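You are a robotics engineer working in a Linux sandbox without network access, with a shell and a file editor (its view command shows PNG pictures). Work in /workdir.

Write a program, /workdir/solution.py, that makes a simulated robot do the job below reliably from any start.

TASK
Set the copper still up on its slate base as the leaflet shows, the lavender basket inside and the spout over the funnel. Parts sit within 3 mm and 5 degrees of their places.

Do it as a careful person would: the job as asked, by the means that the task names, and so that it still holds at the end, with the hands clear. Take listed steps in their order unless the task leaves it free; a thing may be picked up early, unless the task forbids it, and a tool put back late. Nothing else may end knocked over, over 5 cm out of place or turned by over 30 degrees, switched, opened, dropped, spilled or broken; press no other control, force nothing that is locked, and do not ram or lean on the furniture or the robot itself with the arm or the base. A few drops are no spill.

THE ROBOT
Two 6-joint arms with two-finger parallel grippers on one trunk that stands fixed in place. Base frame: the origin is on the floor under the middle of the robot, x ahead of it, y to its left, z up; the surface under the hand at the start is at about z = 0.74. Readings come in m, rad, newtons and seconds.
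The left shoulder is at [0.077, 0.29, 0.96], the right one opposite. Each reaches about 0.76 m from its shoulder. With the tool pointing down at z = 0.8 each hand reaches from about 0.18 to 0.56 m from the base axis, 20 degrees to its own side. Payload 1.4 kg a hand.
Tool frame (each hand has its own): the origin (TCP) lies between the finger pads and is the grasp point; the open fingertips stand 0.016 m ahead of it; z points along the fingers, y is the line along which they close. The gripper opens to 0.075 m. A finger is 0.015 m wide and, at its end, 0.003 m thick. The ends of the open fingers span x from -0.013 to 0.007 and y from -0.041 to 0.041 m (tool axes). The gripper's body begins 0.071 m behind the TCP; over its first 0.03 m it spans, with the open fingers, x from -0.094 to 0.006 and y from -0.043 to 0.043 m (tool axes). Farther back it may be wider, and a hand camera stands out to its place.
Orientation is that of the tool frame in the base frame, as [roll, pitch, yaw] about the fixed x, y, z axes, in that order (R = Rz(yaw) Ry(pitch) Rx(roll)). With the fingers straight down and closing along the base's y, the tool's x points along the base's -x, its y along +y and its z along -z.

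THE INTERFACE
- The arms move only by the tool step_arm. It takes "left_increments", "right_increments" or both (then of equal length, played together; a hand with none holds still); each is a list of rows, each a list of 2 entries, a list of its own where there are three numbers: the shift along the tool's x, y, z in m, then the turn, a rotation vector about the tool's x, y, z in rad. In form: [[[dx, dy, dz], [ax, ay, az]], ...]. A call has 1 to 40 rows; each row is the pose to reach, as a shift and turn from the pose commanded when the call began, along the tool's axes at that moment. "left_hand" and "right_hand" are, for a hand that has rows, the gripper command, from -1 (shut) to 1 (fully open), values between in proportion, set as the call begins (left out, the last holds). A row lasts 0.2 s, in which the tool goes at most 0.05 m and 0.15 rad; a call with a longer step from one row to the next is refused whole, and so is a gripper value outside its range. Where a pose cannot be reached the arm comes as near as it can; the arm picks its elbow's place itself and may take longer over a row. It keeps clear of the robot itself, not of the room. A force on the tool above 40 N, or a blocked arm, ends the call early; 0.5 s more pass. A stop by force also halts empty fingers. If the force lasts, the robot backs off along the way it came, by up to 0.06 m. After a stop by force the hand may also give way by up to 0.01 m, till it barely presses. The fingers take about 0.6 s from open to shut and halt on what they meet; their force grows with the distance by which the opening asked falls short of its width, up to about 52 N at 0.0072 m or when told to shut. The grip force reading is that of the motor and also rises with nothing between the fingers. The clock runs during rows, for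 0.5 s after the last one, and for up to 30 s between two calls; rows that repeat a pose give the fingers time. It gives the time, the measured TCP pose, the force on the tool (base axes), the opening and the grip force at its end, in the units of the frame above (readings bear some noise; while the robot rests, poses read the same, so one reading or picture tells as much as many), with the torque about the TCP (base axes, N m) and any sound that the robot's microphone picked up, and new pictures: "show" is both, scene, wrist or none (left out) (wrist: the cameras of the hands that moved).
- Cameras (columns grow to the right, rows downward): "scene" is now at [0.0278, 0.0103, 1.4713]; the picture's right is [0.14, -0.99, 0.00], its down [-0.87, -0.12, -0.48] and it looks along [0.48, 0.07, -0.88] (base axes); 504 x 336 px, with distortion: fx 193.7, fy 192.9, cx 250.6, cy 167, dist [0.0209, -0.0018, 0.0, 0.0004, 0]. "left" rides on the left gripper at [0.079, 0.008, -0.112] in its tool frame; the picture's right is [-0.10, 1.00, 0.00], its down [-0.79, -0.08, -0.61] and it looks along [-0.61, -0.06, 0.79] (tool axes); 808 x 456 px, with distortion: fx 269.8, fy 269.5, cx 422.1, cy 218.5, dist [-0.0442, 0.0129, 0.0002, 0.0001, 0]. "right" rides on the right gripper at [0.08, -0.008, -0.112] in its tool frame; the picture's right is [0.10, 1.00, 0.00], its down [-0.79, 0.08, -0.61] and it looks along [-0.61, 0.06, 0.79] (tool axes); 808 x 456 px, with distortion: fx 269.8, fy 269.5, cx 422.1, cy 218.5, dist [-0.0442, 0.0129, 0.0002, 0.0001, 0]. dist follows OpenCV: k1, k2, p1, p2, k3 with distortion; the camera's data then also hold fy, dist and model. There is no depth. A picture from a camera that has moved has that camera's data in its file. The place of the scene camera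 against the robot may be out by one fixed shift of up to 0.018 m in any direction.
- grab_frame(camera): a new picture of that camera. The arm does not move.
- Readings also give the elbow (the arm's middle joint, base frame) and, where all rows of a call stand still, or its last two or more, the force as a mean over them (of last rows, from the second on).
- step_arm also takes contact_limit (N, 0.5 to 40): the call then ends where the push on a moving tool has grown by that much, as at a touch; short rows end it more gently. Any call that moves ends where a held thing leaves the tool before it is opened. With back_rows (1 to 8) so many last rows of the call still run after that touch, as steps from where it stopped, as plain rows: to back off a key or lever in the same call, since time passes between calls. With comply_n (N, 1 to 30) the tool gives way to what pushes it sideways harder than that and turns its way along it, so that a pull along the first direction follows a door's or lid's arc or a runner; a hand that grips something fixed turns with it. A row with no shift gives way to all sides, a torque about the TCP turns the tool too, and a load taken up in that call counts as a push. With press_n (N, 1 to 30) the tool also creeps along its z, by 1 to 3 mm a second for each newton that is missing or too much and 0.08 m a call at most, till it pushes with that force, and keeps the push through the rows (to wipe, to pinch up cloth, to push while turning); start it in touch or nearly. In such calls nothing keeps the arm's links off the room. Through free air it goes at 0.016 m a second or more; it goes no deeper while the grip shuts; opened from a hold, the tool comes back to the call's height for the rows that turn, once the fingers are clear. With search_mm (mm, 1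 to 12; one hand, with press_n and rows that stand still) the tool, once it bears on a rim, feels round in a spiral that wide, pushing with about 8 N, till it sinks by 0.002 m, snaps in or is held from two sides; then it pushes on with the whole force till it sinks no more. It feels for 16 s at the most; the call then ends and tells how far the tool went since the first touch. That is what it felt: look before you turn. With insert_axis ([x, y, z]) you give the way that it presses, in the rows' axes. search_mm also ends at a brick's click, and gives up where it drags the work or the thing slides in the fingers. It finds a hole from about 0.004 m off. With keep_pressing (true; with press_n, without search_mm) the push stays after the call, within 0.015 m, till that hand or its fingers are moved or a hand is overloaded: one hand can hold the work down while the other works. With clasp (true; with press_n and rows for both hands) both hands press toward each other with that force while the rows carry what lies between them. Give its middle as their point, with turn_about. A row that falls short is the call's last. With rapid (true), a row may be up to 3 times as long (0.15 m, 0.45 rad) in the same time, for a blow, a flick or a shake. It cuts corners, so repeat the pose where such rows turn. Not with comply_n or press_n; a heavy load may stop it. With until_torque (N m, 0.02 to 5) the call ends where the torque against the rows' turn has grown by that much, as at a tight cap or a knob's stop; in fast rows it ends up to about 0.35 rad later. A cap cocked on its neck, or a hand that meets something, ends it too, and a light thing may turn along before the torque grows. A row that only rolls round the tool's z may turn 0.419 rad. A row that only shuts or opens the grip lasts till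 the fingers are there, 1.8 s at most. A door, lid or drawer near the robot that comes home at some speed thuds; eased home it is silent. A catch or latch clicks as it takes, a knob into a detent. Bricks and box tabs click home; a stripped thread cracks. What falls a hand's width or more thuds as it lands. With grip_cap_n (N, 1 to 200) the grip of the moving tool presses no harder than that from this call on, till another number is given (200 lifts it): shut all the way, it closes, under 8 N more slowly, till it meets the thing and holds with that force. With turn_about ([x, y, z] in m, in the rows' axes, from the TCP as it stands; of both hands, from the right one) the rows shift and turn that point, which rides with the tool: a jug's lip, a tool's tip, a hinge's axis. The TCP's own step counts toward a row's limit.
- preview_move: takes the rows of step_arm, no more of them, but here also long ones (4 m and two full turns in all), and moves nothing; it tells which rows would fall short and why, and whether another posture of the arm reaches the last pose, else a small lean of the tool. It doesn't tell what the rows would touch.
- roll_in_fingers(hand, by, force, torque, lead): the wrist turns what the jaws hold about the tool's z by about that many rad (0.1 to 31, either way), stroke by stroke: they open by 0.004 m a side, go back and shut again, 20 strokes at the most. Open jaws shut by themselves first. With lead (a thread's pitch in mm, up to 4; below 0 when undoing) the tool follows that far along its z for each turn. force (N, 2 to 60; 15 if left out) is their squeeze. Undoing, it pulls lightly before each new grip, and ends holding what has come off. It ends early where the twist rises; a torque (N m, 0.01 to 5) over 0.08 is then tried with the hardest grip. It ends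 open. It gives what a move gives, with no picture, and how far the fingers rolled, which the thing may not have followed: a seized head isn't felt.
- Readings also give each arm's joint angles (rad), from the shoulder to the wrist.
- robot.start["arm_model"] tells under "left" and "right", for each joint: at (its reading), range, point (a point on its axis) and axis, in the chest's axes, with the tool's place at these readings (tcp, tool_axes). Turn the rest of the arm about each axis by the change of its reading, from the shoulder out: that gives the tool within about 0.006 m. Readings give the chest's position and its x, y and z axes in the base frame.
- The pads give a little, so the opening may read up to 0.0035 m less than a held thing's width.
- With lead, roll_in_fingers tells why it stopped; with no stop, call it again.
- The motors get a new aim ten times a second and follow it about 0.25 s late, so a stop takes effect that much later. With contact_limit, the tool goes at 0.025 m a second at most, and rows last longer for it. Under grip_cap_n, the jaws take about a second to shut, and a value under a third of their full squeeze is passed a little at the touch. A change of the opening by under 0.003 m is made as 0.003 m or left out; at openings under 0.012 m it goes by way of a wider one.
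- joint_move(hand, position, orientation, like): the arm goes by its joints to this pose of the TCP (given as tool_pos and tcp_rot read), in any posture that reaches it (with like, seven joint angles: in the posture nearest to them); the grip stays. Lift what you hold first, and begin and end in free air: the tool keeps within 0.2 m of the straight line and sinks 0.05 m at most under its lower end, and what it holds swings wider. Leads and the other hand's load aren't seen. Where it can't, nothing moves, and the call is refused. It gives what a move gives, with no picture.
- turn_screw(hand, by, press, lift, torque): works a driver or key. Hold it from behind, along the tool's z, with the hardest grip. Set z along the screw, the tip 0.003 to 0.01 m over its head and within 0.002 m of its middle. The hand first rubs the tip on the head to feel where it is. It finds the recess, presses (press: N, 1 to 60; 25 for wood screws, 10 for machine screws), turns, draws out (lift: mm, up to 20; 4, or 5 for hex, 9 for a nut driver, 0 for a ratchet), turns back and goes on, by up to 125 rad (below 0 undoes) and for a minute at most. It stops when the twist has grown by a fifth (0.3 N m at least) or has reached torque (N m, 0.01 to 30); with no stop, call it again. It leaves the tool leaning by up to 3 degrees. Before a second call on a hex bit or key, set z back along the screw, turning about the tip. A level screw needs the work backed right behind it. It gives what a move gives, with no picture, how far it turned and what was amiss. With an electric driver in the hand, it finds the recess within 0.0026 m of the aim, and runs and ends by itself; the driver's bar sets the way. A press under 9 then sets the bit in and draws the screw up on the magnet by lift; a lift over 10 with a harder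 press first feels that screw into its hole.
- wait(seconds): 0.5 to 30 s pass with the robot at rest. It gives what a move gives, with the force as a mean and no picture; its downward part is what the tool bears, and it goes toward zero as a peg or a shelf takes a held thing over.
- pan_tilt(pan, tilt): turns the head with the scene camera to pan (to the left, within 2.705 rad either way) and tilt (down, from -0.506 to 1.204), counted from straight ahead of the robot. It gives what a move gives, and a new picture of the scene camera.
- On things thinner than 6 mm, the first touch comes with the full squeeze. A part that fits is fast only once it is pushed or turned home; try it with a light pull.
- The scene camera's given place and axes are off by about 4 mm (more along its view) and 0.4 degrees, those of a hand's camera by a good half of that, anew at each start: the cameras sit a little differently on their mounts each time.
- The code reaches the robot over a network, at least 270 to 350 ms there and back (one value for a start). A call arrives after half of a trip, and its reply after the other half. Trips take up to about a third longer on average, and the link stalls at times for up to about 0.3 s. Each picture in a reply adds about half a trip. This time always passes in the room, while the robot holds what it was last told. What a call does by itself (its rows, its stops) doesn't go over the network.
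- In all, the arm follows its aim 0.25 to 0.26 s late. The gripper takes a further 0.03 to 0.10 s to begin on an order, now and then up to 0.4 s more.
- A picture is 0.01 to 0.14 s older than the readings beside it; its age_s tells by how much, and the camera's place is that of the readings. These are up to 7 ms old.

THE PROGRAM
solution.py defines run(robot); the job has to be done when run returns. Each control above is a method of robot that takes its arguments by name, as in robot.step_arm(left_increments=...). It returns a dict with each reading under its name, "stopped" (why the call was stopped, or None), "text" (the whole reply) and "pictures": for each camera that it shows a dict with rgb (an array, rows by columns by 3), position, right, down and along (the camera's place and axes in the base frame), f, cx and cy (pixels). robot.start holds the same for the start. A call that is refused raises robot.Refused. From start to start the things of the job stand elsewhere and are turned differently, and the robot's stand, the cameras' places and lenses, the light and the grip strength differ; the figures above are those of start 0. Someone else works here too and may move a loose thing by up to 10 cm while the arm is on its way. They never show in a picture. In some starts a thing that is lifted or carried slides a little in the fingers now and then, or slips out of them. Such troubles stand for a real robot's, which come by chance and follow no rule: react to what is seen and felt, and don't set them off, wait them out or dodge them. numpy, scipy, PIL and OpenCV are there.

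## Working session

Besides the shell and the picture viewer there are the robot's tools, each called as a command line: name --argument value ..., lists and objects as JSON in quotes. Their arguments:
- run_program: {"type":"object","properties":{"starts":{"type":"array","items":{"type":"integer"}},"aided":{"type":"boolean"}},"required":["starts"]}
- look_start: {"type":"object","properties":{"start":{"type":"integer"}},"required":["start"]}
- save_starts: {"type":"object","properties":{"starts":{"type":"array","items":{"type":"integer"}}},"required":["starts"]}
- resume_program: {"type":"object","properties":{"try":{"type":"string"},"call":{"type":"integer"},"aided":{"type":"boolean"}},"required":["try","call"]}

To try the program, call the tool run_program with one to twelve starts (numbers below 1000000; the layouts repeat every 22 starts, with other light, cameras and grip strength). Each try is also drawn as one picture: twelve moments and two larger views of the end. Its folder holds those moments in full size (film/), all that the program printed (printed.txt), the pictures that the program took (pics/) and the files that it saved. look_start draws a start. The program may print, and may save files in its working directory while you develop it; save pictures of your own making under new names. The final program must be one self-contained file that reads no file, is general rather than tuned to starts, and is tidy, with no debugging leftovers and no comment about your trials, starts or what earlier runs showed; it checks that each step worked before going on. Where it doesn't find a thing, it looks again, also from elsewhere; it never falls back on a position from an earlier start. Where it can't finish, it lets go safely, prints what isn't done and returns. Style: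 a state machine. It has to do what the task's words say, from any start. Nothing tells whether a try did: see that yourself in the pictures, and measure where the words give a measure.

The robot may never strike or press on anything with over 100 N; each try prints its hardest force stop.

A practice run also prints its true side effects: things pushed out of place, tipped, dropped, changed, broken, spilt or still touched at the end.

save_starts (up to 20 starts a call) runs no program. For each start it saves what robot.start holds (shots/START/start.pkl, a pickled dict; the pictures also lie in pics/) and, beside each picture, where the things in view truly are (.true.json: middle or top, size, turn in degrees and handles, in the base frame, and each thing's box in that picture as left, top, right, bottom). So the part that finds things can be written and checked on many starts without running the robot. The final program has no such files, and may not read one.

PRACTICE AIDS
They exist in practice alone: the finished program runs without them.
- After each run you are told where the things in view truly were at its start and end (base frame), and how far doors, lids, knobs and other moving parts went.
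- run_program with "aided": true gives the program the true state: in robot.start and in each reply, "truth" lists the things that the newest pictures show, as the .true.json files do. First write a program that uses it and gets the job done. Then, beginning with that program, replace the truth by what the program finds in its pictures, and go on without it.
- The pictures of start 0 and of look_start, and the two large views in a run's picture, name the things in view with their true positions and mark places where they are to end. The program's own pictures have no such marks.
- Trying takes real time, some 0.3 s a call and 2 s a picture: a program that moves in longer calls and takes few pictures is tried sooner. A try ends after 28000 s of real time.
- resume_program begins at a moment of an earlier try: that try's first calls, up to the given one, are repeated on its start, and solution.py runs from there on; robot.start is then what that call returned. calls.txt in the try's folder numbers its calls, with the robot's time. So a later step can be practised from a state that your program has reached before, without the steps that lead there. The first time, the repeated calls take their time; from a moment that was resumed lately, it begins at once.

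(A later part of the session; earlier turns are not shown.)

run_program --starts '[0,2,6,8,11,15,17,19,21,31]' --aided true

```text
start 0: the program ran to its end; ended at 66 s after 20 calls; force stops 0; side effects: none; picture: runs/008_start0/film.png
truly, at the start (base frame, m): slate still base middle [0.45, 0.047, 0.753], turned 171.0 degrees; spirit burner middle [0.36, 0.202, 0.762], turned 77.0 degrees; wide iron stand middle [0.415, 0.466, 0.77], turned 68.0 degrees; copper boiler middle [0.576, 0.381, 0.778], turned -153.0 degrees; lavender basket middle [0.36, 0.326, 0.769], turned -141.0 degrees; onion dome middle [0.488, 0.221, 0.781], turned -79.0 degrees; small glass flask middle [0.4, -0.231, 0.768], turned 108.0 degrees; enamel funnel middle [0.31, -0.106, 0.763], turned -88.0 degrees; tall iron stand middle [0.315, -0.215, 0.785], turned -92.0 degrees; cooling pot middle [0.626, -0.247, 0.785], turned 143.0 degrees; swan neck pipe middle [0.51, -0.101, 0.786], turned -178.0 degrees; thermometer middle [0.463, -0.171, 0.749], turned -91.0 degrees; drilled oak block middle [0.442, -0.103, 0.762], turned -178.0 degrees
truly, at the end (base frame, m): slate still base middle [0.45, 0.047, 0.753], turned 171.0 degrees; spirit burner middle [0.36, 0.202, 0.762], turned 77.0 degrees; wide iron stand middle [0.415, 0.466, 0.77], turned 68.0 degrees; copper boiler middle [0.576, 0.381, 0.778], turned -153.0 degrees; lavender basket middle [0.36, 0.326, 0.769], turned -141.0 degrees; onion dome middle [0.488, 0.221, 0.781], turned -79.0 degrees; small glass flask middle [0.4, -0.231, 0.768], turned 108.0 degrees; enamel funnel middle [0.31, -0.106, 0.763], turned -88.0 degrees; tall iron stand middle [0.315, -0.215, 0.785], turned -92.0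 degrees; cooling pot middle [0.626, -0.247, 0.785], turned 143.0 degrees; swan neck pipe middle [0.51, -0.101, 0.786], turned -178.0 degrees; thermometer middle [0.463, -0.171, 0.749], turned -91.0 degrees; address label middle [0.36, 0.61, 0.815], turned -90.0 degrees; label feeder middle [0.386, 0.61, 0.777], turned -90.0 degrees; drilled oak block middle [0.442, -0.103, 0.762], turned -178.0 degrees
truly, parts that move: brown carton right bottom flap turns from 90 (shut) to 0 (open) degrees: -0 at the start, -0 to -0 on the way, -0 at the end; brown carton right top flap turns from 90 (shut) to 0 (open) degrees: -0 at the start, -0 to -0 on the way, -0 at the end

start 2: the program ran to its end; ended at 67 s after 20 calls; force stops 0; side effects: none; picture: runs/008_start2/film.png
truly, at the start (base frame, m): slate still base middle [0.461, 0.097, 0.753], turned 176.0 degrees; spirit burner middle [0.431, 0.246, 0.762], turned 106.0 degrees; wide iron stand middle [0.344, 0.465, 0.77], turned 113.0 degrees; copper boiler middle [0.569, 0.44, 0.778], turned 174.0 degrees; lavender basket middle [0.406, 0.339, 0.769], turned -51.0 degrees; onion dome middle [0.555, 0.286, 0.781], turned -48.0 degrees; small glass flask middle [0.489, -0.21, 0.768], turned -86.0 degrees; enamel funnel middle [0.293, -0.068, 0.757], turned -118.0 degrees; tall iron stand middle [0.364, -0.168, 0.785], turned -91.0 degrees; cooling pot middle [0.601, -0.166, 0.785], turned -15.0 degrees; swan neck pipe middle [0.538, -0.053, 0.786], turned -177.0 degrees; thermometer middle [0.277, -0.217, 0.749], turned 17.0 degrees; address label middle [0.36, 0.66, 0.815], turned -90.0 degrees; drilled oak block middle [0.471, -0.057, 0.762], turned -177.0 degrees; label feeder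 middle [0.386, 0.66, 0.777], turned -90.0 degrees; brown carton right bottom flap middle [0.338, 0.85, 0.744], turned to -0.0 degrees (shut 90.0, open 0.0)
truly, at the end (base frame, m): slate still base middle [0.461, 0.097, 0.753], turned 176.0 degrees; spirit burner middle [0.431, 0.246, 0.762], turned 106.0 degrees; wide iron stand middle [0.344, 0.465, 0.77], turned 113.0 degrees; copper boiler middle [0.569, 0.44, 0.778], turned 174.0 degrees; lavender basket middle [0.406, 0.339, 0.769], turned -51.0 degrees; onion dome middle [0.555, 0.286, 0.781], turned -48.0 degrees; small glass flask middle [0.489, -0.21, 0.768], turned -86.0 degrees; enamel funnel middle [0.293, -0.068, 0.757], turned -118.0 degrees; tall iron stand middle [0.364, -0.168, 0.785], turned -91.0 degrees; cooling pot middle [0.601, -0.166, 0.785], turned -15.0 degrees; swan neck pipe middle [0.538, -0.053, 0.786], turned -177.0 degrees; thermometer middle [0.277, -0.217, 0.749], turned 17.0 degrees; address label middle [0.36, 0.66, 0.815], turned -90.0 degrees; label feeder middle [0.386, 0.66, 0.777], turned -90.0 degrees
truly, parts that move: brown carton right bottom flap turns from 90 (shut) to 0 (open) degrees: -0 at the start, -0 to -0 on the way, -0 at the end

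start 6: the program ran to its end; ended at 64 s after 20 calls; force stops 0; side effects: none; picture: runs/008_start6/film.png
truly, at the start (base frame, m): slate still base middle [0.455, -0.102, 0.753], turned -90.0 degrees; spirit burner middle [0.336, -0.104, 0.762], turned -117.0 degrees; wide iron stand middle [0.414, 0.238, 0.77], turned -74.0 degrees; copper boiler middle [0.645, 0.233, 0.778], turned -41.0 degrees; lavender basket middle [0.475, 0.121, 0.769], turned 15.0 degrees; onion dome middle [0.596, 0.037, 0.781], turned -84.0 degrees; small glass flask middle [0.458, -0.415, 0.768], turned -118.0 degrees; enamel funnel middle [0.338, -0.205, 0.757], turned 10.0 degrees; tall iron stand middle [0.358, -0.451, 0.785], turned 1.0 degrees; cooling pot middle [0.622, -0.465, 0.785], turned 109.0 degrees; swan neck pipe middle [0.629, -0.181, 0.75], turned 81.0 degrees; thermometer middle [0.564, -0.192, 0.749], turned -5.0 degrees; address label middle [0.36, 0.41, 0.815], turned -90.0 degrees; label feeder middle [0.386, 0.41, 0.777], turned -90.0 degrees; drilled oak block middle [0.468, -0.322, 0.762], turned -180.0 degrees; brown carton right bottom flap middle [0.338, 0.6, 0.744], turned to -0.0 degrees (shut 90.0, open 0.0)
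truly, at the end (base frame, m): slate still base middle [0.455, -0.102, 0.753], turned -90.0 degrees; spirit burner middle [0.336, -0.104, 0.762], turned -117.0 degrees; wide iron stand middle [0.414, 0.238, 0.77], turned -74.0 degrees; copper boiler middle [0.645, 0.233, 0.778], turned -41.0 degrees; lavender basket middle [0.475, 0.121, 0.769], turned 15.0 degrees; onion dome middle [0.596, 0.037, 0.781], turned -84.0 degrees; small glass flask middle [0.458, -0.415, 0.768], turned -118.0 degrees; enamel funnel middle [0.338, -0.205, 0.757], turned 10.0 degrees; tall iron stand middle [0.358, -0.451, 0.785], turned 1.0 degrees; cooling pot middle [0.622, -0.465, 0.785], turned 109.0 degrees; swan neck pipe middle [0.629, -0.181, 0.75], turned 81.0 degrees; thermometer middle [0.564, -0.192, 0.749], turned -5.0 degrees; address label middle [0.36, 0.41, 0.815], turned -90.0 degrees; label feeder middle [0.386, 0.41, 0.777], turned -90.0 degrees; brown carton right bottom flap middle [0.338, 0.6, 0.744], turned to -0.0 degrees (shut 90.0, open 0.0); brown carton back bottom flap middle [0.334, 0.635, 0.751], turned to 0.0 degrees (shut 90.0, open 0.0)
truly, parts that move: brown carton right bottom flap turns from 90 (shut) to 0 (open) degrees: -0 at the start, -0 to -0 on the way, -0 at the end; brown carton back bottom flap turns from 90 (shut) to 0 (open) degrees: 0 at the start, 0 to 0 on the way, 0 at the end; brown carton right wall turns from 90 (shut) to 0 (open) degrees: 2 at the start, 2 to 2 on the way, 2 at the end; brown carton right top flap turns from 90 (shut) to 0 (open) degrees: -0 at the start, -0 to -0 on the way, -0 at the end

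start 8: the program ran to its end; ended at 67 s after 20 calls; force stops 0; side effects: none; picture: runs/008_start8/film.png
truly, at the start (base frame, m): slate still base middle [0.405, -0.052, 0.753], turned -90.0 degrees; spirit burner middle [0.284, -0.132, 0.762], turned -14.0 degrees; wide iron stand middle [0.368, 0.313, 0.77], turned -69.0 degrees; copper boiler middle [0.563, 0.328, 0.778], turned -7.0 degrees; lavender basket middle [0.37, 0.187, 0.769], turned -157.0 degrees; onion dome middle [0.53, 0.186, 0.781], turned -131.0 degrees; small glass flask middle [0.384, -0.375, 0.768], turned -111.0 degrees; enamel funnel middle [0.259, -0.226, 0.752], turned -49.0 degrees; tall iron stand middle [0.293, -0.365, 0.785], turned -92.0 degrees; cooling pot middle [0.551, -0.381, 0.785], turned -21.0 degrees; swan neck pipe middle [0.572, -0.121, 0.75], turned 40.0 degrees; thermometer middle [0.567, -0.094, 0.749], turned -11.0 degrees; drilled oak block middle [0.418, -0.272, 0.762], turned -180.0 degrees; address label middle [0.31, 0.46, 0.815], turned -90.0 degrees; label feeder middle [0.336, 0.46, 0.777], turned -90.0 degrees
truly, at the end (base frame, m): slate still base middle [0.405, -0.052, 0.753], turned -90.0 degrees; spirit burner middle [0.284, -0.132, 0.762], turned -14.0 degrees; wide iron stand middle [0.368, 0.313, 0.77], turned -69.0 degrees; copper boiler middle [0.563, 0.328, 0.778], turned -7.0 degrees; lavender basket middle [0.37, 0.187, 0.769], turned -157.0 degrees; onion dome middle [0.53, 0.186, 0.781], turned -131.0 degrees; small glass flask middle [0.384, -0.375, 0.768], turned -111.0 degrees; enamel funnel middle [0.259, -0.226, 0.752], turned -49.0 degrees; tall iron stand middle [0.293, -0.365, 0.785], turned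 -92.0 degrees; cooling pot middle [0.551, -0.381, 0.785], turned -21.0 degrees; swan neck pipe middle [0.572, -0.121, 0.75], turned 40.0 degrees; thermometer middle [0.567, -0.094, 0.749], turned -11.0 degrees; address label middle [0.31, 0.46, 0.815], turned -90.0 degrees; label feeder middle [0.336, 0.46, 0.777], turned -90.0 degrees; drilled oak block middle [0.418, -0.272, 0.762], turned -180.0 degrees; brown carton right bottom flap middle [0.288, 0.65, 0.744], turned to -0.0 degrees (shut 90.0, open 0.0)
truly, parts that move: brown carton right wall turns from 90 (shut) to 0 (open) degrees: 2 at the start, 2 to 2 on the way, 2 at the end; brown carton right bottom flap turns from 90 (shut) to 0 (open) degrees: -0 at the start, -0 to -0 on the way, -0 at the end; brown carton back bottom flap turns from 90 (shut) to 0 (open) degrees: 0 at the start, 0 to 0 on the way, 0 at the end; brown carton right top flap turns from 90 (shut) to 0 (open) degrees: -0 at the start, -0 to -0 on the way, -0 at the end

start 11: the program ran to its end; ended at 66 s after 20 calls; force stops 0; side effects: none; picture: runs/008_start11/film.png
truly, at the start (base frame, m): slate still base middle [0.405, 0.148, 0.753], turned -90.0 degrees; spirit burner middle [0.528, 0.208, 0.762], turned 1.0 degrees; wide iron stand middle [0.341, 0.423, 0.77], turned -118.0 degrees; copper boiler middle [0.522, 0.417, 0.778], turned 135.0 degrees; lavender basket middle [0.455, 0.548, 0.769], turned 178.0 degrees; onion dome middle [0.279, 0.235, 0.781], turned 3.0 degrees; small glass flask middle [0.396, -0.166, 0.768], turned 88.0 degrees; enamel funnel middle [0.294, 0.096, 0.757], turned 148.0 degrees; tall iron stand middle [0.28, -0.179, 0.785], turned -71.0 degrees;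 cooling pot middle [0.541, -0.214, 0.785], turned 36.0 degrees; swan neck pipe middle [0.574, -0.047, 0.75], turned -64.0 degrees; thermometer middle [0.353, -0.133, 0.749], turned -49.0 degrees; drilled oak block middle [0.422, -0.08, 0.762], turned -179.0 degrees
truly, at the end (base frame, m): slate still base middle [0.405, 0.148, 0.753], turned -90.0 degrees; spirit burner middle [0.528, 0.208, 0.762], turned 1.0 degrees; wide iron stand middle [0.341, 0.423, 0.77], turned -118.0 degrees; copper boiler middle [0.522, 0.417, 0.778], turned 135.0 degrees; lavender basket middle [0.455, 0.548, 0.769], turned 178.0 degrees; onion dome middle [0.279, 0.235, 0.781], turned 3.0 degrees; small glass flask middle [0.396, -0.166, 0.768], turned 88.0 degrees; enamel funnel middle [0.294, 0.096, 0.757], turned 148.0 degrees; tall iron stand middle [0.28, -0.179, 0.785], turned -71.0 degrees; cooling pot middle [0.541, -0.214, 0.785], turned 36.0 degrees; swan neck pipe middle [0.574, -0.047, 0.75], turned -64.0 degrees; thermometer middle [0.353, -0.133, 0.749], turned -49.0 degrees; address label middle [0.31, 0.66, 0.815], turned -90.0 degrees; label feeder middle [0.336, 0.66, 0.777], turned -90.0 degrees; drilled oak block middle [0.422, -0.08, 0.762], turned -179.0 degrees

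start 15: the program ran to its end; ended at 66 s after 20 calls; force stops 0; side effects: none; picture: runs/008_start15/film.png
truly, at the start (base frame, m): slate still base middle [0.356, 0.044, 0.753], turned -86.0 degrees; spirit burner middle [0.283, 0.271, 0.762], turned -29.0 degrees; wide iron stand middle [0.302, 0.416, 0.77], turned -21.0 degrees; copper boiler middle [0.462, 0.401, 0.778], turned 177.0 degrees; lavender basket middle [0.501, 0.019, 0.769], turned -40.0 degrees; onion dome middle [0.511, 0.155, 0.781], turned 3.0 degrees; small glass flask middle [0.421, -0.3, 0.768], turned 116.0 degrees; enamel funnel middle [0.236, -0.087, 0.757], turned -91.0 degrees; tall iron stand middle [0.313, -0.255, 0.785], turned -180.0 degrees; cooling pot middle [0.526, -0.294, 0.785], turned 0.0 degrees; swan neck pipe middle [0.47, -0.147, 0.759], turned 115.0 degrees; thermometer middle [0.212, -0.024, 0.749], turned -79.0 degrees; drilled oak block middle [0.367, -0.172, 0.762], turned 180.0 degrees; leaflet middle [0.674, 0.017, 0.873], turned -90.0 degrees
truly, at the end (base frame, m): slate still base middle [0.356, 0.044, 0.753], turned -86.0 degrees; spirit burner middle [0.283, 0.271, 0.762], turned -29.0 degrees; wide iron stand middle [0.302, 0.416, 0.77], turned -21.0 degrees; copper boiler middle [0.462, 0.401, 0.778], turned 177.0 degrees; lavender basket middle [0.501, 0.019, 0.769], turned -40.0 degrees; onion dome middle [0.511, 0.155, 0.781], turned 3.0 degrees; small glass flask middle [0.421, -0.3, 0.768], turned 116.0 degrees; enamel funnel middle [0.236, -0.087, 0.757], turned -91.0 degrees; tall iron stand middle [0.313, -0.255, 0.785], turned -180.0 degrees; cooling pot middle [0.526, -0.294, 0.785], turned 0.0 degrees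; swan neck pipe middle [0.47, -0.147, 0.759], turned 115.0 degrees; thermometer middle [0.212, -0.024, 0.749], turned -79.0 degrees; address label middle [0.26, 0.56, 0.815], turned -90.0 degrees; label feeder middle [0.286, 0.56, 0.777], turned -90.0 degrees; drilled oak block middle [0.367, -0.172, 0.762], turned 180.0 degrees; brown carton right bottom flap middle [0.238, 0.75, 0.744], turned to -0.0 degrees (shut 90.0, open 0.0)
truly, parts that move: brown carton right bottom flap turns from 90 (shut) to 0 (open) degrees: -0 at the start, -0 to -0 on the way, -0 at the end; brown carton right top flap turns from 90 (shut) to 0 (open) degrees: -0 at the start, -0 to -0 on the way, -0 at the end; brown carton right wall turns from 90 (shut) to 0 (open) degrees: 2 at the start, 2 to 2 on the way, 2 at the end

start 17: the program ran to its end; ended at 67 s after 20 calls; force stops 0; side effects: none; picture: runs/008_start17/film.png
truly, at the start (base frame, m): slate still base middle [0.416, 0.011, 0.753], turned -88.0 degrees; spirit burner middle [0.288, 0.207, 0.762], turned -180.0 degrees; wide iron stand middle [0.318, 0.362, 0.77], turned 25.0 degrees; copper boiler middle [0.495, 0.264, 0.778], turned 11.0 degrees; lavender basket middle [0.357, 0.244, 0.769], turned -89.0 degrees; onion dome middle [0.559, -0.04, 0.781], turned -176.0 degrees; small glass flask middle [0.463, -0.352, 0.768], turned 29.0 degrees; enamel funnel middle [0.304, -0.025, 0.757], turned -178.0 degrees; tall iron stand middle [0.3, -0.337, 0.785], turned -97.0 degrees; cooling pot middle [0.583, -0.339, 0.785], turned -98.0 degrees; swan neck pipe middle [0.465, -0.197, 0.777], turned 173.0 degrees; thermometer middle [0.236, 0.06, 0.749], turned -55.0 degrees;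 drilled oak block middle [0.431, -0.225, 0.762], turned 179.0 degrees; leaflet middle [0.726, 0.008, 0.873], turned -92.0 degrees; address label middle [0.31, 0.51, 0.815], turned -90.0 degrees
truly, at the end (base frame, m): slate still base middle [0.416, 0.011, 0.753], turned -88.0 degrees; spirit burner middle [0.288, 0.207, 0.762], turned -180.0 degrees; wide iron stand middle [0.318, 0.362, 0.77], turned 25.0 degrees; copper boiler middle [0.495, 0.264, 0.778], turned 11.0 degrees; lavender basket middle [0.357, 0.244, 0.769], turned -89.0 degrees; onion dome middle [0.559, -0.04, 0.781], turned -176.0 degrees; small glass flask middle [0.463, -0.352, 0.768], turned 29.0 degrees; enamel funnel middle [0.304, -0.025, 0.757], turned -178.0 degrees; tall iron stand middle [0.3, -0.337, 0.785], turned -97.0 degrees; cooling pot middle [0.583, -0.339, 0.785], turned -98.0 degrees; swan neck pipe middle [0.465, -0.197, 0.777], turned 173.0 degrees; thermometer middle [0.236, 0.06, 0.749], turned -55.0 degrees; address label middle [0.31, 0.51, 0.815], turned -90.0 degrees; label feeder middle [0.336, 0.51, 0.777], turned -90.0 degrees; drilled oak block middle [0.431, -0.225, 0.762], turned 179.0 degrees; brown carton right bottom flap middle [0.288, 0.7, 0.744], turned to -0.0 degrees (shut 90.0, open 0.0)
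truly, parts that move: brown carton back bottom flap turns from 90 (shut) to 0 (open) degrees: 0 at the start, 0 to 0 on the way, 0 at the end; brown carton right bottom flap turns from 90 (shut) to 0 (open) degrees: -0 at the start, -0 to -0 on the way, -0 at the end; brown carton right top flap turns from 90 (shut) to 0 (open) degrees: -0 at the start, -0 to -0 on the way, -0 at the end; brown carton right wall turns from 90 (shut) to 0 (open) degrees: 2 at the start, 2 to 2 on the way, 2 at the end

start 19: the program ran to its end; ended at 67 s after 20 calls; force stops 0; side effects: none; picture: runs/008_start19/film.png
truly, at the start (base frame, m): slate still base middle [0.45, -0.007, 0.753], turned -89.0 degrees; spirit burner middle [0.338, 0.205, 0.762], turned -36.0 degrees; wide iron stand middle [0.384, 0.343, 0.77], turned -91.0 degrees; copper boiler middle [0.545, 0.288, 0.778], turned 101.0 degrees; lavender basket middle [0.609, 0.168, 0.769], turned 129.0 degrees; onion dome middle [0.585, 0.058, 0.781], turned 1.0 degrees; small glass flask middle [0.325, -0.161, 0.768], turned -42.0 degrees; enamel funnel middle [0.323, -0.238, 0.763], turned -89.0 degrees; tall iron stand middle [0.388, -0.334, 0.785], turned 95.0 degrees; cooling pot middle [0.702, -0.25, 0.785], turned 0.0 degrees; swan neck pipe middle [0.616, -0.092, 0.75], turned 105.0 degrees; thermometer middle [0.319, -0.067, 0.749], turned -135.0 degrees; drilled oak block middle [0.455, -0.237, 0.762], turned -179.0 degrees; address label middle [0.36, 0.51, 0.815], turned -90.0 degrees
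truly, at the end (base frame, m): slate still base middle [0.45, -0.007, 0.753], turned -89.0 degrees; spirit burner middle [0.338, 0.205, 0.762], turned -36.0 degrees; wide iron stand middle [0.384, 0.343, 0.77], turned -91.0 degrees; copper boiler middle [0.545, 0.288, 0.778], turned 101.0 degrees; lavender basket middle [0.609, 0.168, 0.769], turned 129.0 degrees; onion dome middle [0.585, 0.058, 0.781], turned 1.0 degrees; small glass flask middle [0.325, -0.161, 0.768], turned -42.0 degrees; enamel funnel middle [0.323, -0.238, 0.763], turned -89.0 degrees; tall iron stand middle [0.388, -0.334, 0.785], turned 95.0 degrees; cooling pot middle [0.702, -0.25, 0.785], turned 0.0 degrees; swan neck pipe middle [0.616, -0.092, 0.75], turned 105.0 degrees; thermometer middle [0.319, -0.067, 0.749], turned -135.0 degrees; address label middle [0.36, 0.51, 0.815], turned -90.0 degrees; label feeder middle [0.386, 0.51, 0.777], turned -90.0 degrees; drilled oak block middle [0.455, -0.237, 0.762], turned -179.0 degrees; brown carton right bottom flap middle [0.338, 0.7, 0.744], turned to -0.0 degrees (shut 90.0, open 0.0)
truly, parts that move: brown carton back bottom flap turns from 90 (shut) to 0 (open) degrees: 0 at the start, 0 to 0 on the way, 0 at the end; brown carton right bottom flap turns from 90 (shut) to 0 (open) degrees: -0 at the start, -0 to -0 on the way, -0 at the end; brown carton right top flap turns from 90 (shut) to 0 (open) degrees: -0 at the start, -0 to -0 on the way, -0 at the end; brown carton right wall turns from 90 (shut) to 0 (open) degrees: 2 at the start, 2 to 2 on the way, 2 at the end

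start 21: the program ran to its end; ended at 66 s after 20 calls; force stops 0; side effects: none; picture: runs/008_start21/film.png
truly, at the start (base frame, m): slate still base middle [0.512, 0.06, 0.753], turned -91.0 degrees; spirit burner middle [0.431, 0.279, 0.762], turned 22.0 degrees; wide iron stand middle [0.454, 0.409, 0.77], turned 9.0 degrees; copper boiler middle [0.637, 0.411, 0.778], turned -16.0 degrees; lavender basket middle [0.365, 0.192, 0.769], turned 42.0 degrees; onion dome middle [0.648, 0.277, 0.781], turned 86.0 degrees; small glass flask middle [0.551, -0.293, 0.768], turned 37.0 degrees; enamel funnel middle [0.401, 0.005, 0.757], turned 94.0 degrees; tall iron stand middle [0.396, -0.278, 0.785], turned -94.0 degrees; cooling pot middle [0.751, -0.257, 0.785], turned -86.0 degrees; swan neck pipe middle [0.655, 0.051, 0.75], turned 92.0 degrees; thermometer middle [0.364, -0.099, 0.749], turned -96.0 degrees; address label middle [0.41, 0.56, 0.815], turned -90.0 degrees; label feeder middle [0.436, 0.56, 0.777], turned -90.0 degrees; drilled oak block middle [0.518, -0.172, 0.762], turned -180.0 degrees; brown carton right bottom flap middle [0.388, 0.75, 0.744], turned to -0.0 degrees (shut 90.0, open 0.0)
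truly, at the end (base frame, m): slate still base middle [0.512, 0.06, 0.753], turned -91.0 degrees; spirit burner middle [0.431, 0.279, 0.762], turned 22.0 degrees; wide iron stand middle [0.454, 0.409, 0.77], turned 9.0 degrees; copper boiler middle [0.637, 0.411, 0.778], turned -16.0 degrees; lavender basket middle [0.365, 0.192, 0.769], turned 42.0 degrees; onion dome middle [0.648, 0.277, 0.781], turned 86.0 degrees; small glass flask middle [0.551, -0.293, 0.768], turned 37.0 degrees; enamel funnel middle [0.401, 0.005, 0.757], turned 94.0 degrees; tall iron stand middle [0.396, -0.278, 0.785], turned -94.0 degrees; cooling pot middle [0.751, -0.257, 0.785], turned -86.0 degrees; swan neck pipe middle [0.655, 0.051, 0.75], turned 92.0 degrees; thermometer middle [0.364, -0.099, 0.749], turned -96.0 degrees; address label middle [0.41, 0.56, 0.815], turned -90.0 degrees; label feeder middle [0.436, 0.56, 0.777], turned -90.0 degrees; drilled oak block middle [0.518, -0.172, 0.762], turned -180.0 degrees
truly, parts that move: brown carton right bottom flap turns from 90 (shut) to 0 (open) degrees: -0 at the start, -0 to -0 on the way, -0 at the end; brown carton back bottom flap turns from 90 (shut) to 0 (open) degrees: 0 at the start, 0 to 0 on the way, 0 at the end; brown carton right wall turns from 90 (shut) to 0 (open) degrees: 2 at the start, 2 to 2 on the way, 2 at the end

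start 31: the program ran to its end; ended at 65 s after 20 calls; force stops 0; side effects: none; picture: runs/008_start31/film.png
truly, at the start (base frame, m): slate still base middle [0.455, -0.002, 0.753], turned -90.0 degrees; spirit burner middle [0.382, 0.234, 0.762], turned -60.0 degrees; wide iron stand middle [0.369, 0.373, 0.77], turned -176.0 degrees; copper boiler middle [0.535, 0.406, 0.778], turned -71.0 degrees; lavender basket middle [0.571, 0.022, 0.769], turned -11.0 degrees; onion dome middle [0.555, 0.226, 0.781], turned 103.0 degrees; small glass flask middle [0.436, -0.342, 0.768], turned 88.0 degrees; enamel funnel middle [0.61, -0.295, 0.757], turned -85.0 degrees; tall iron stand middle [0.322, -0.331, 0.785], turned -84.0 degrees; cooling pot middle [0.704, -0.256, 0.785], turned 83.0 degrees; swan neck pipe middle [0.535, -0.222, 0.786], turned 180.0 degrees; thermometer middle [0.304, -0.137, 0.749], turned -112.0 degrees; address label middle [0.36, 0.51, 0.815], turned -90.0 degrees; label feeder middle [0.386, 0.51, 0.777], turned -90.0 degrees; drilled oak block middle [0.468, -0.222, 0.762], turned -180.0 degrees
truly, at the end (base frame, m): slate still base middle [0.455, -0.002, 0.753], turned -90.0 degrees; spirit burner middle [0.382, 0.234, 0.762], turned -60.0 degrees; wide iron stand middle [0.369, 0.373, 0.77], turned -176.0 degrees; copper boiler middle [0.535, 0.406, 0.778], turned -71.0 degrees; lavender basket middle [0.571, 0.022, 0.769], turned -11.0 degrees; onion dome middle [0.555, 0.226, 0.781], turned 103.0 degrees; small glass flask middle [0.436, -0.342, 0.768], turned 88.0 degrees; enamel funnel middle [0.61, -0.295, 0.757], turned -85.0 degrees; tall iron stand middle [0.322, -0.331, 0.785], turned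 -84.0 degrees; cooling pot middle [0.704, -0.256, 0.785], turned 83.0 degrees; swan neck pipe middle [0.535, -0.222, 0.786], turned 180.0 degrees; thermometer middle [0.304, -0.137, 0.749], turned -112.0 degrees; address label middle [0.36, 0.51, 0.815], turned -90.0 degrees; label feeder middle [0.386, 0.51, 0.777], turned -90.0 degrees; drilled oak block middle [0.468, -0.222, 0.762], turned -180.0 degrees; brown carton right bottom flap middle [0.338, 0.7, 0.744], turned to -0.0 degrees (shut 90.0, open 0.0)
truly, parts that move: brown carton right bottom flap turns from 90 (shut) to 0 (open) degrees: -0 at the start, -0 to -0 on the way, -0 at the end; brown carton back bottom flap turns from 90 (shut) to 0 (open) degrees: 0 at the start, 0 to 0 on the way, 0 at the end; brown carton right top flap turns from 90 (shut) to 0 (open) degrees: -0 at the start, -0 to -0 on the way, -0 at the end; brown carton right wall turns from 90 (shut) to 0 (open) degrees: 2 at the start, 2 to 2 on the way, 2 at the end
```

```bash
cd /workdir && ls -la . src dev && cat src/00_head.py src/10_kinematics.py
```

```text
.:
total 52
drwxr-xr-x  9 agent agent 4096 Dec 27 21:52 .
drwxr-xr-x 22 root  root  4096 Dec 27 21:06 ..
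-rw-r--r--  1 agent agent  199 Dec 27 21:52 build.py
drwxr-xr-x  3 agent agent 4096 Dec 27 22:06 dev
drwxr-xr-x  2 agent agent 4096 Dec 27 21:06 pics
-rwxr-xr-x  1 agent agent  133 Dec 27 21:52 py
drwxr-xr-x 18 agent agent 4096 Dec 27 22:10 runs
drwxr-xr-x 42 agent agent 4096 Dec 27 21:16 shots
-rw-r--r--  1 agent agent  927 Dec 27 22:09 solution.py
drwxr-xr-x  2 agent agent 4096 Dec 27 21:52 src
drwxr-xr-x  3 agent agent 4096 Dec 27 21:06 start0
drwxr-xr-x  2 agent agent 4096 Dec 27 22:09 tmp

dev:
total 120
drwxr-xr-x 3 agent agent  4096 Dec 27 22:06 .
drwxr-xr-x 9 agent agent  4096 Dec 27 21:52 ..
drwxr-xr-x 2 agent agent  4096 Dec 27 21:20 __pycache__
-rw-r--r-- 1 agent agent  2347 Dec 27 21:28 armfit.py
-rw-r--r-- 1 agent agent  4478 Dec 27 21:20 base.py
-rw-r--r-- 1 agent agent  1583 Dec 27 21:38 crops.py
-rw-r--r-- 1 agent agent  1931 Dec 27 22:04 data3.py
-rw-r--r-- 1 agent agent  4061 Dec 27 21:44 fingerfit.py
-rw-r--r-- 1 agent agent  4730 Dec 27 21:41 mesh.py
-rw-r--r-- 1 agent agent  5144 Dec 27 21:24 sfm.py
-rw-r--r-- 1 agent agent  3722 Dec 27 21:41 shapefit.py
-rw-r--r-- 1 agent agent  4245 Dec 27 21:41 shapes0.py
-rw-r--r-- 1 agent agent  7225 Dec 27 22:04 shapes1.py
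-rw-r--r-- 1 agent agent   920 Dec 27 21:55 show3.py
-rw-r--r-- 1 agent agent 30806 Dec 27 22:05 sol.py
-rw-r--r-- 1 agent agent  4227 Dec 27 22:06 survey_opt.py
-rw-r--r-- 1 agent agent  2354 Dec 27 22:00 tools.py

src:
total 52
drwxr-xr-x 2 agent agent  4096 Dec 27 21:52 .
drwxr-xr-x 9 agent agent  4096 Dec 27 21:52 ..
-rw-r--r-- 1 agent agent  1790 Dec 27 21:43 00_head.py
-rw-r--r-- 1 agent agent  4657 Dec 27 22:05 10_kinematics.py
-rw-r--r-- 1 agent agent  5938 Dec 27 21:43 20_mesh.py
-rw-r--r-- 1 agent agent  4626 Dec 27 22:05 30_shapes.py
-rw-r--r-- 1 agent agent 13793 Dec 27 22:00 40_vision.py
"""Sets up the copper still on its slate base, in the order of the leaflet.

The hand cameras fit known outlines of the parts; the same fit calibrates the soft arms.
A state machine then takes each part through look, plan, pick, carry, seat and check.
"""
import itertools

import cv2
import numpy as np
from scipy.spatial.transform import Rotation

MM = 0.001
DEG = np.pi / 180
TABLE_Z = 0.74
HANDS = ("left", "right")
X, Y, Z = np.eye(3)


# ---------------------------------------------------------------- poses

def turn(vector):
    return cv2.Rodrigues(np.asarray(vector, float))[0]


def turn_vector(R):
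    return Rotation.from_matrix(R).as_rotvec()


def rot_x(a):
    c, s = np.cos(a), np.sin(a)
    return np.array([[1, 0, 0], [0, c, -s], [0, s, c]])


def rot_y(a):
    c, s = np.cos(a), np.sin(a)
    return np.array([[c, 0, s], [0, 1, 0], [-s, 0, c]])


def rot_z(a):
    c, s = np.cos(a), np.sin(a)
    return np.array([[c, -s, 0], [s, c, 0], [0, 0, 1]])


def pose(R=None, p=(0, 0, 0)):
    M = np.eye(4)
    M[:3, 3] = p
    if R is not None:
        M[:3, :3] = R
    return M


def shift(x=0.0, y=0.0, z=0.0):
    return pose(None, (x, y, z))


def inverse(M):
    return pose(M[:3, :3].T, -M[:3, :3].T @ M[:3, 3])


def apply(M, points):
    return np.asarray(points) @ M[:3, :3].T + M[:3, 3]


def unit(v):
    return v / (np.linalg.norm(v, axis=-1, keepdims=True) + 1e-12)


def angle_between(a, b):
    return np.arccos(np.clip(unit(a) @ unit(b), -1, 1))


def wrap(a):
    return (a + np.pi) % (2 * np.pi) - np.pi


def heading(v):
    return np.arctan2(v[1], v[0])


def pointing_down(yaw=0.0, pitch=0.0, roll=0.0):
    """Tool axes with the fingers down, then leant by pitch towards the bearing yaw."""
    return rot_z(yaw) @ rot_y(np.pi - pitch) @ rot_z(roll)


# ---------------------------------------------------------------- the arms

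SHOULDER = {"left": np.array([0.06, 0.3, 0.96]), "right": np.array([0.06, -0.3, 0.96])}
UPPER_ARM, FOREARM, WRIST = 0.264, np.array([-0.06, 0, 0.245]), 0.074
HAND = np.array([0.044, 0, 0.1663])
JOINT_AXIS = (2, 1, 1, 1, 0, 2)
JOINT_LOW = np.array([-2.58, -1.536, 0.035, -1.536, -1.536, -2.059])
JOINT_HIGH = np.array([2.58, 2.059, 3.054, 1.536, 1.536, 2.059])
LINK_MASS = ((1, 1.2, (0, 0, 0.13)), (2, 0.9, (-0.05, 0, 0.12)), (3, 0.45, (0, 0, 0.06)),
             (4, 0.35, (0, 0, 0)), (5, 0.7, (0.005, 0, 0.07)))
MOUNT = {"left": pose(turn(np.array([-28.44, -31.36, 91.77]) * DEG), (0.0796, 0.0078, -0.1119)),
         "right": pose(turn(np.array([-30.56, -27.73, 81.10]) * DEG), (0.0796, -0.0078, -0.1123))}


def link_frames(hand, q):
    """The frame after each joint, then the tool's."""
    steps = ((rot_y(q[1]), (0.02, 0, 0)), (rot_y(q[2]), (0, 0, UPPER_ARM)), (rot_y(q[3]), FOREARM),
             (rot_x(q[4]), (0, 0, WRIST)), (rot_z(q[5]), (0, 0, 0)), (None, HAND))
    frames = [pose(rot_z(q[0]), SHOULDER[hand])]
    for R, p in steps:
        frames.append(frames[-1] @ pose(R, p))
    return frames


def forward(hand, q):
    return link_frames(hand, q)[-1]


def solve_joints(hand, M):
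    """Joint angles for tool poses (..., 4, 4) and how far they stay from every limit (rad)."""
    R = M[..., :3, :3]
    wrist = M[..., :3, 3] - R @ HAND - SHOULDER[hand]
    yaw = np.arctan2(wrist[..., 1], wrist[..., 0])
    c, s = np.cos(yaw)[..., None], np.sin(yaw)[..., None]
    ahead, aside = c * R[..., 0, :] + s * R[..., 1, :], c * R[..., 1, :] - s * R[..., 0, :]
    pitch = np.arctan2(ahead[..., 2], R[..., 2, 2]) % (2 * np.pi)
    x = np.hypot(wrist[..., 0], wrist[..., 1]) - 0.02 - WRIST * np.sin(pitch)
    z = wrist[..., 2] - WRIST * np.cos(pitch)
    length = np.linalg.norm(FOREARM)
    cos_elbow = (x * x + z * z - UPPER_ARM ** 2 - length ** 2) / (2 * UPPER_ARM * length)
    elbow = np.arccos(np.clip(cos_elbow, -1, 1))
    q1 = np.arctan2(x, z) - np.arctan2(length * np.sin(elbow), UPPER_ARM + length * np.cos(elbow))
    q2 = elbow - np.arctan2(FOREARM[0], FOREARM[2])
    q = np.stack([yaw, q1, q2, pitch - q1 - q2, np.arcsin(np.clip(-aside[..., 2], -1, 1)),
                  np.arctan2(aside[..., 0], aside[..., 1])], -1)
    margin = np.minimum(q - JOINT_LOW, JOINT_HIGH - q).min(-1)
    return q, np.minimum(margin, np.where(cos_elbow < 1, elbow - 0.25, 0.75 - cos_elbow))


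def joint_twists(frames):
    """Columns: the motion (shift at the origin, turn) that each joint gives to the hand."""
    axes = np.array([F[:3, k] for F, k in zip(frames, JOINT_AXIS)])
    points = np.array([F[:3, 3] for F in frames[:6]])
    return np.hstack([np.cross(points, axes), axes]).T


def gravity_torques(frames):
    twists, torque = joint_twists(frames), np.zeros(6)
    for link, mass, centre in LINK_MASS:
        weight = -9.81 * mass * Z
        torque[:link + 1] += (np.r_[weight, np.cross(apply(frames[link], centre), weight)] @ twists)[:link + 1]
    return torque


class Calibration:
    """How an arm truly stands against its readings.

    The values are joint offsets (6), sag per torque (4), the camera's seat (6) and the shoulder's seat (6).
    """

    SPREAD = np.r_[np.array([1.0, 1.0, 1.5, 2.0, 2.0, 3.5]) * DEG, np.array([0.03, 0.06, 0.2, 0.4]) * DEG,
                   [1.8 * MM] * 3, [0.2 * DEG] * 3, [1.2 * MM] * 3, [0.05 * DEG] * 3]
    TRUNK_SPREAD = np.array([0, 0, 1.5 * MM, 0.6 * DEG, 0.6 * DEG, 0])
    PLAY = np.array([0.08, 0.05, 0.06, 0.1, 0.1, 0.12]) * DEG
    USUAL_SAG = np.array([0.045, 0.02, 0.5, 1.1]) * DEG
    CHEST = np.array([0, 0, 0.96])

    def __init__(self, hand):
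        self.hand = hand
        self.values = np.zeros(len(self.SPREAD))
        self.values[6:10] = self.USUAL_SAG

    def error(self, q):
        return self.values[:6] + np.r_[0, self.values[6:10], 0] * gravity_torques(link_frames(self.hand, q))

    def seat(self):
        return pose(turn(self.values[19:22]), self.CHEST + self.values[16:19]) @ shift(*-self.CHEST)

    def mount(self):
        M = MOUNT[self.hand]
        return pose(turn(self.values[13:16]) @ M[:3, :3], M[:3, 3] + self.values[10:13])

    def frames(self, q, play=0.0):
        """The true link frames at the joint readings q."""
        return self.seat() @ np.array(link_frames(self.hand, q + self.error(q) + play))

    def joints_for(self, M):
        """The joint readings at which the tool truly has the poses M, and their margin to the limits."""
        q, _ = solve_joints(self.hand, inverse(self.seat()) @ M)
        return q - self.error(q - self.values[:6])
```

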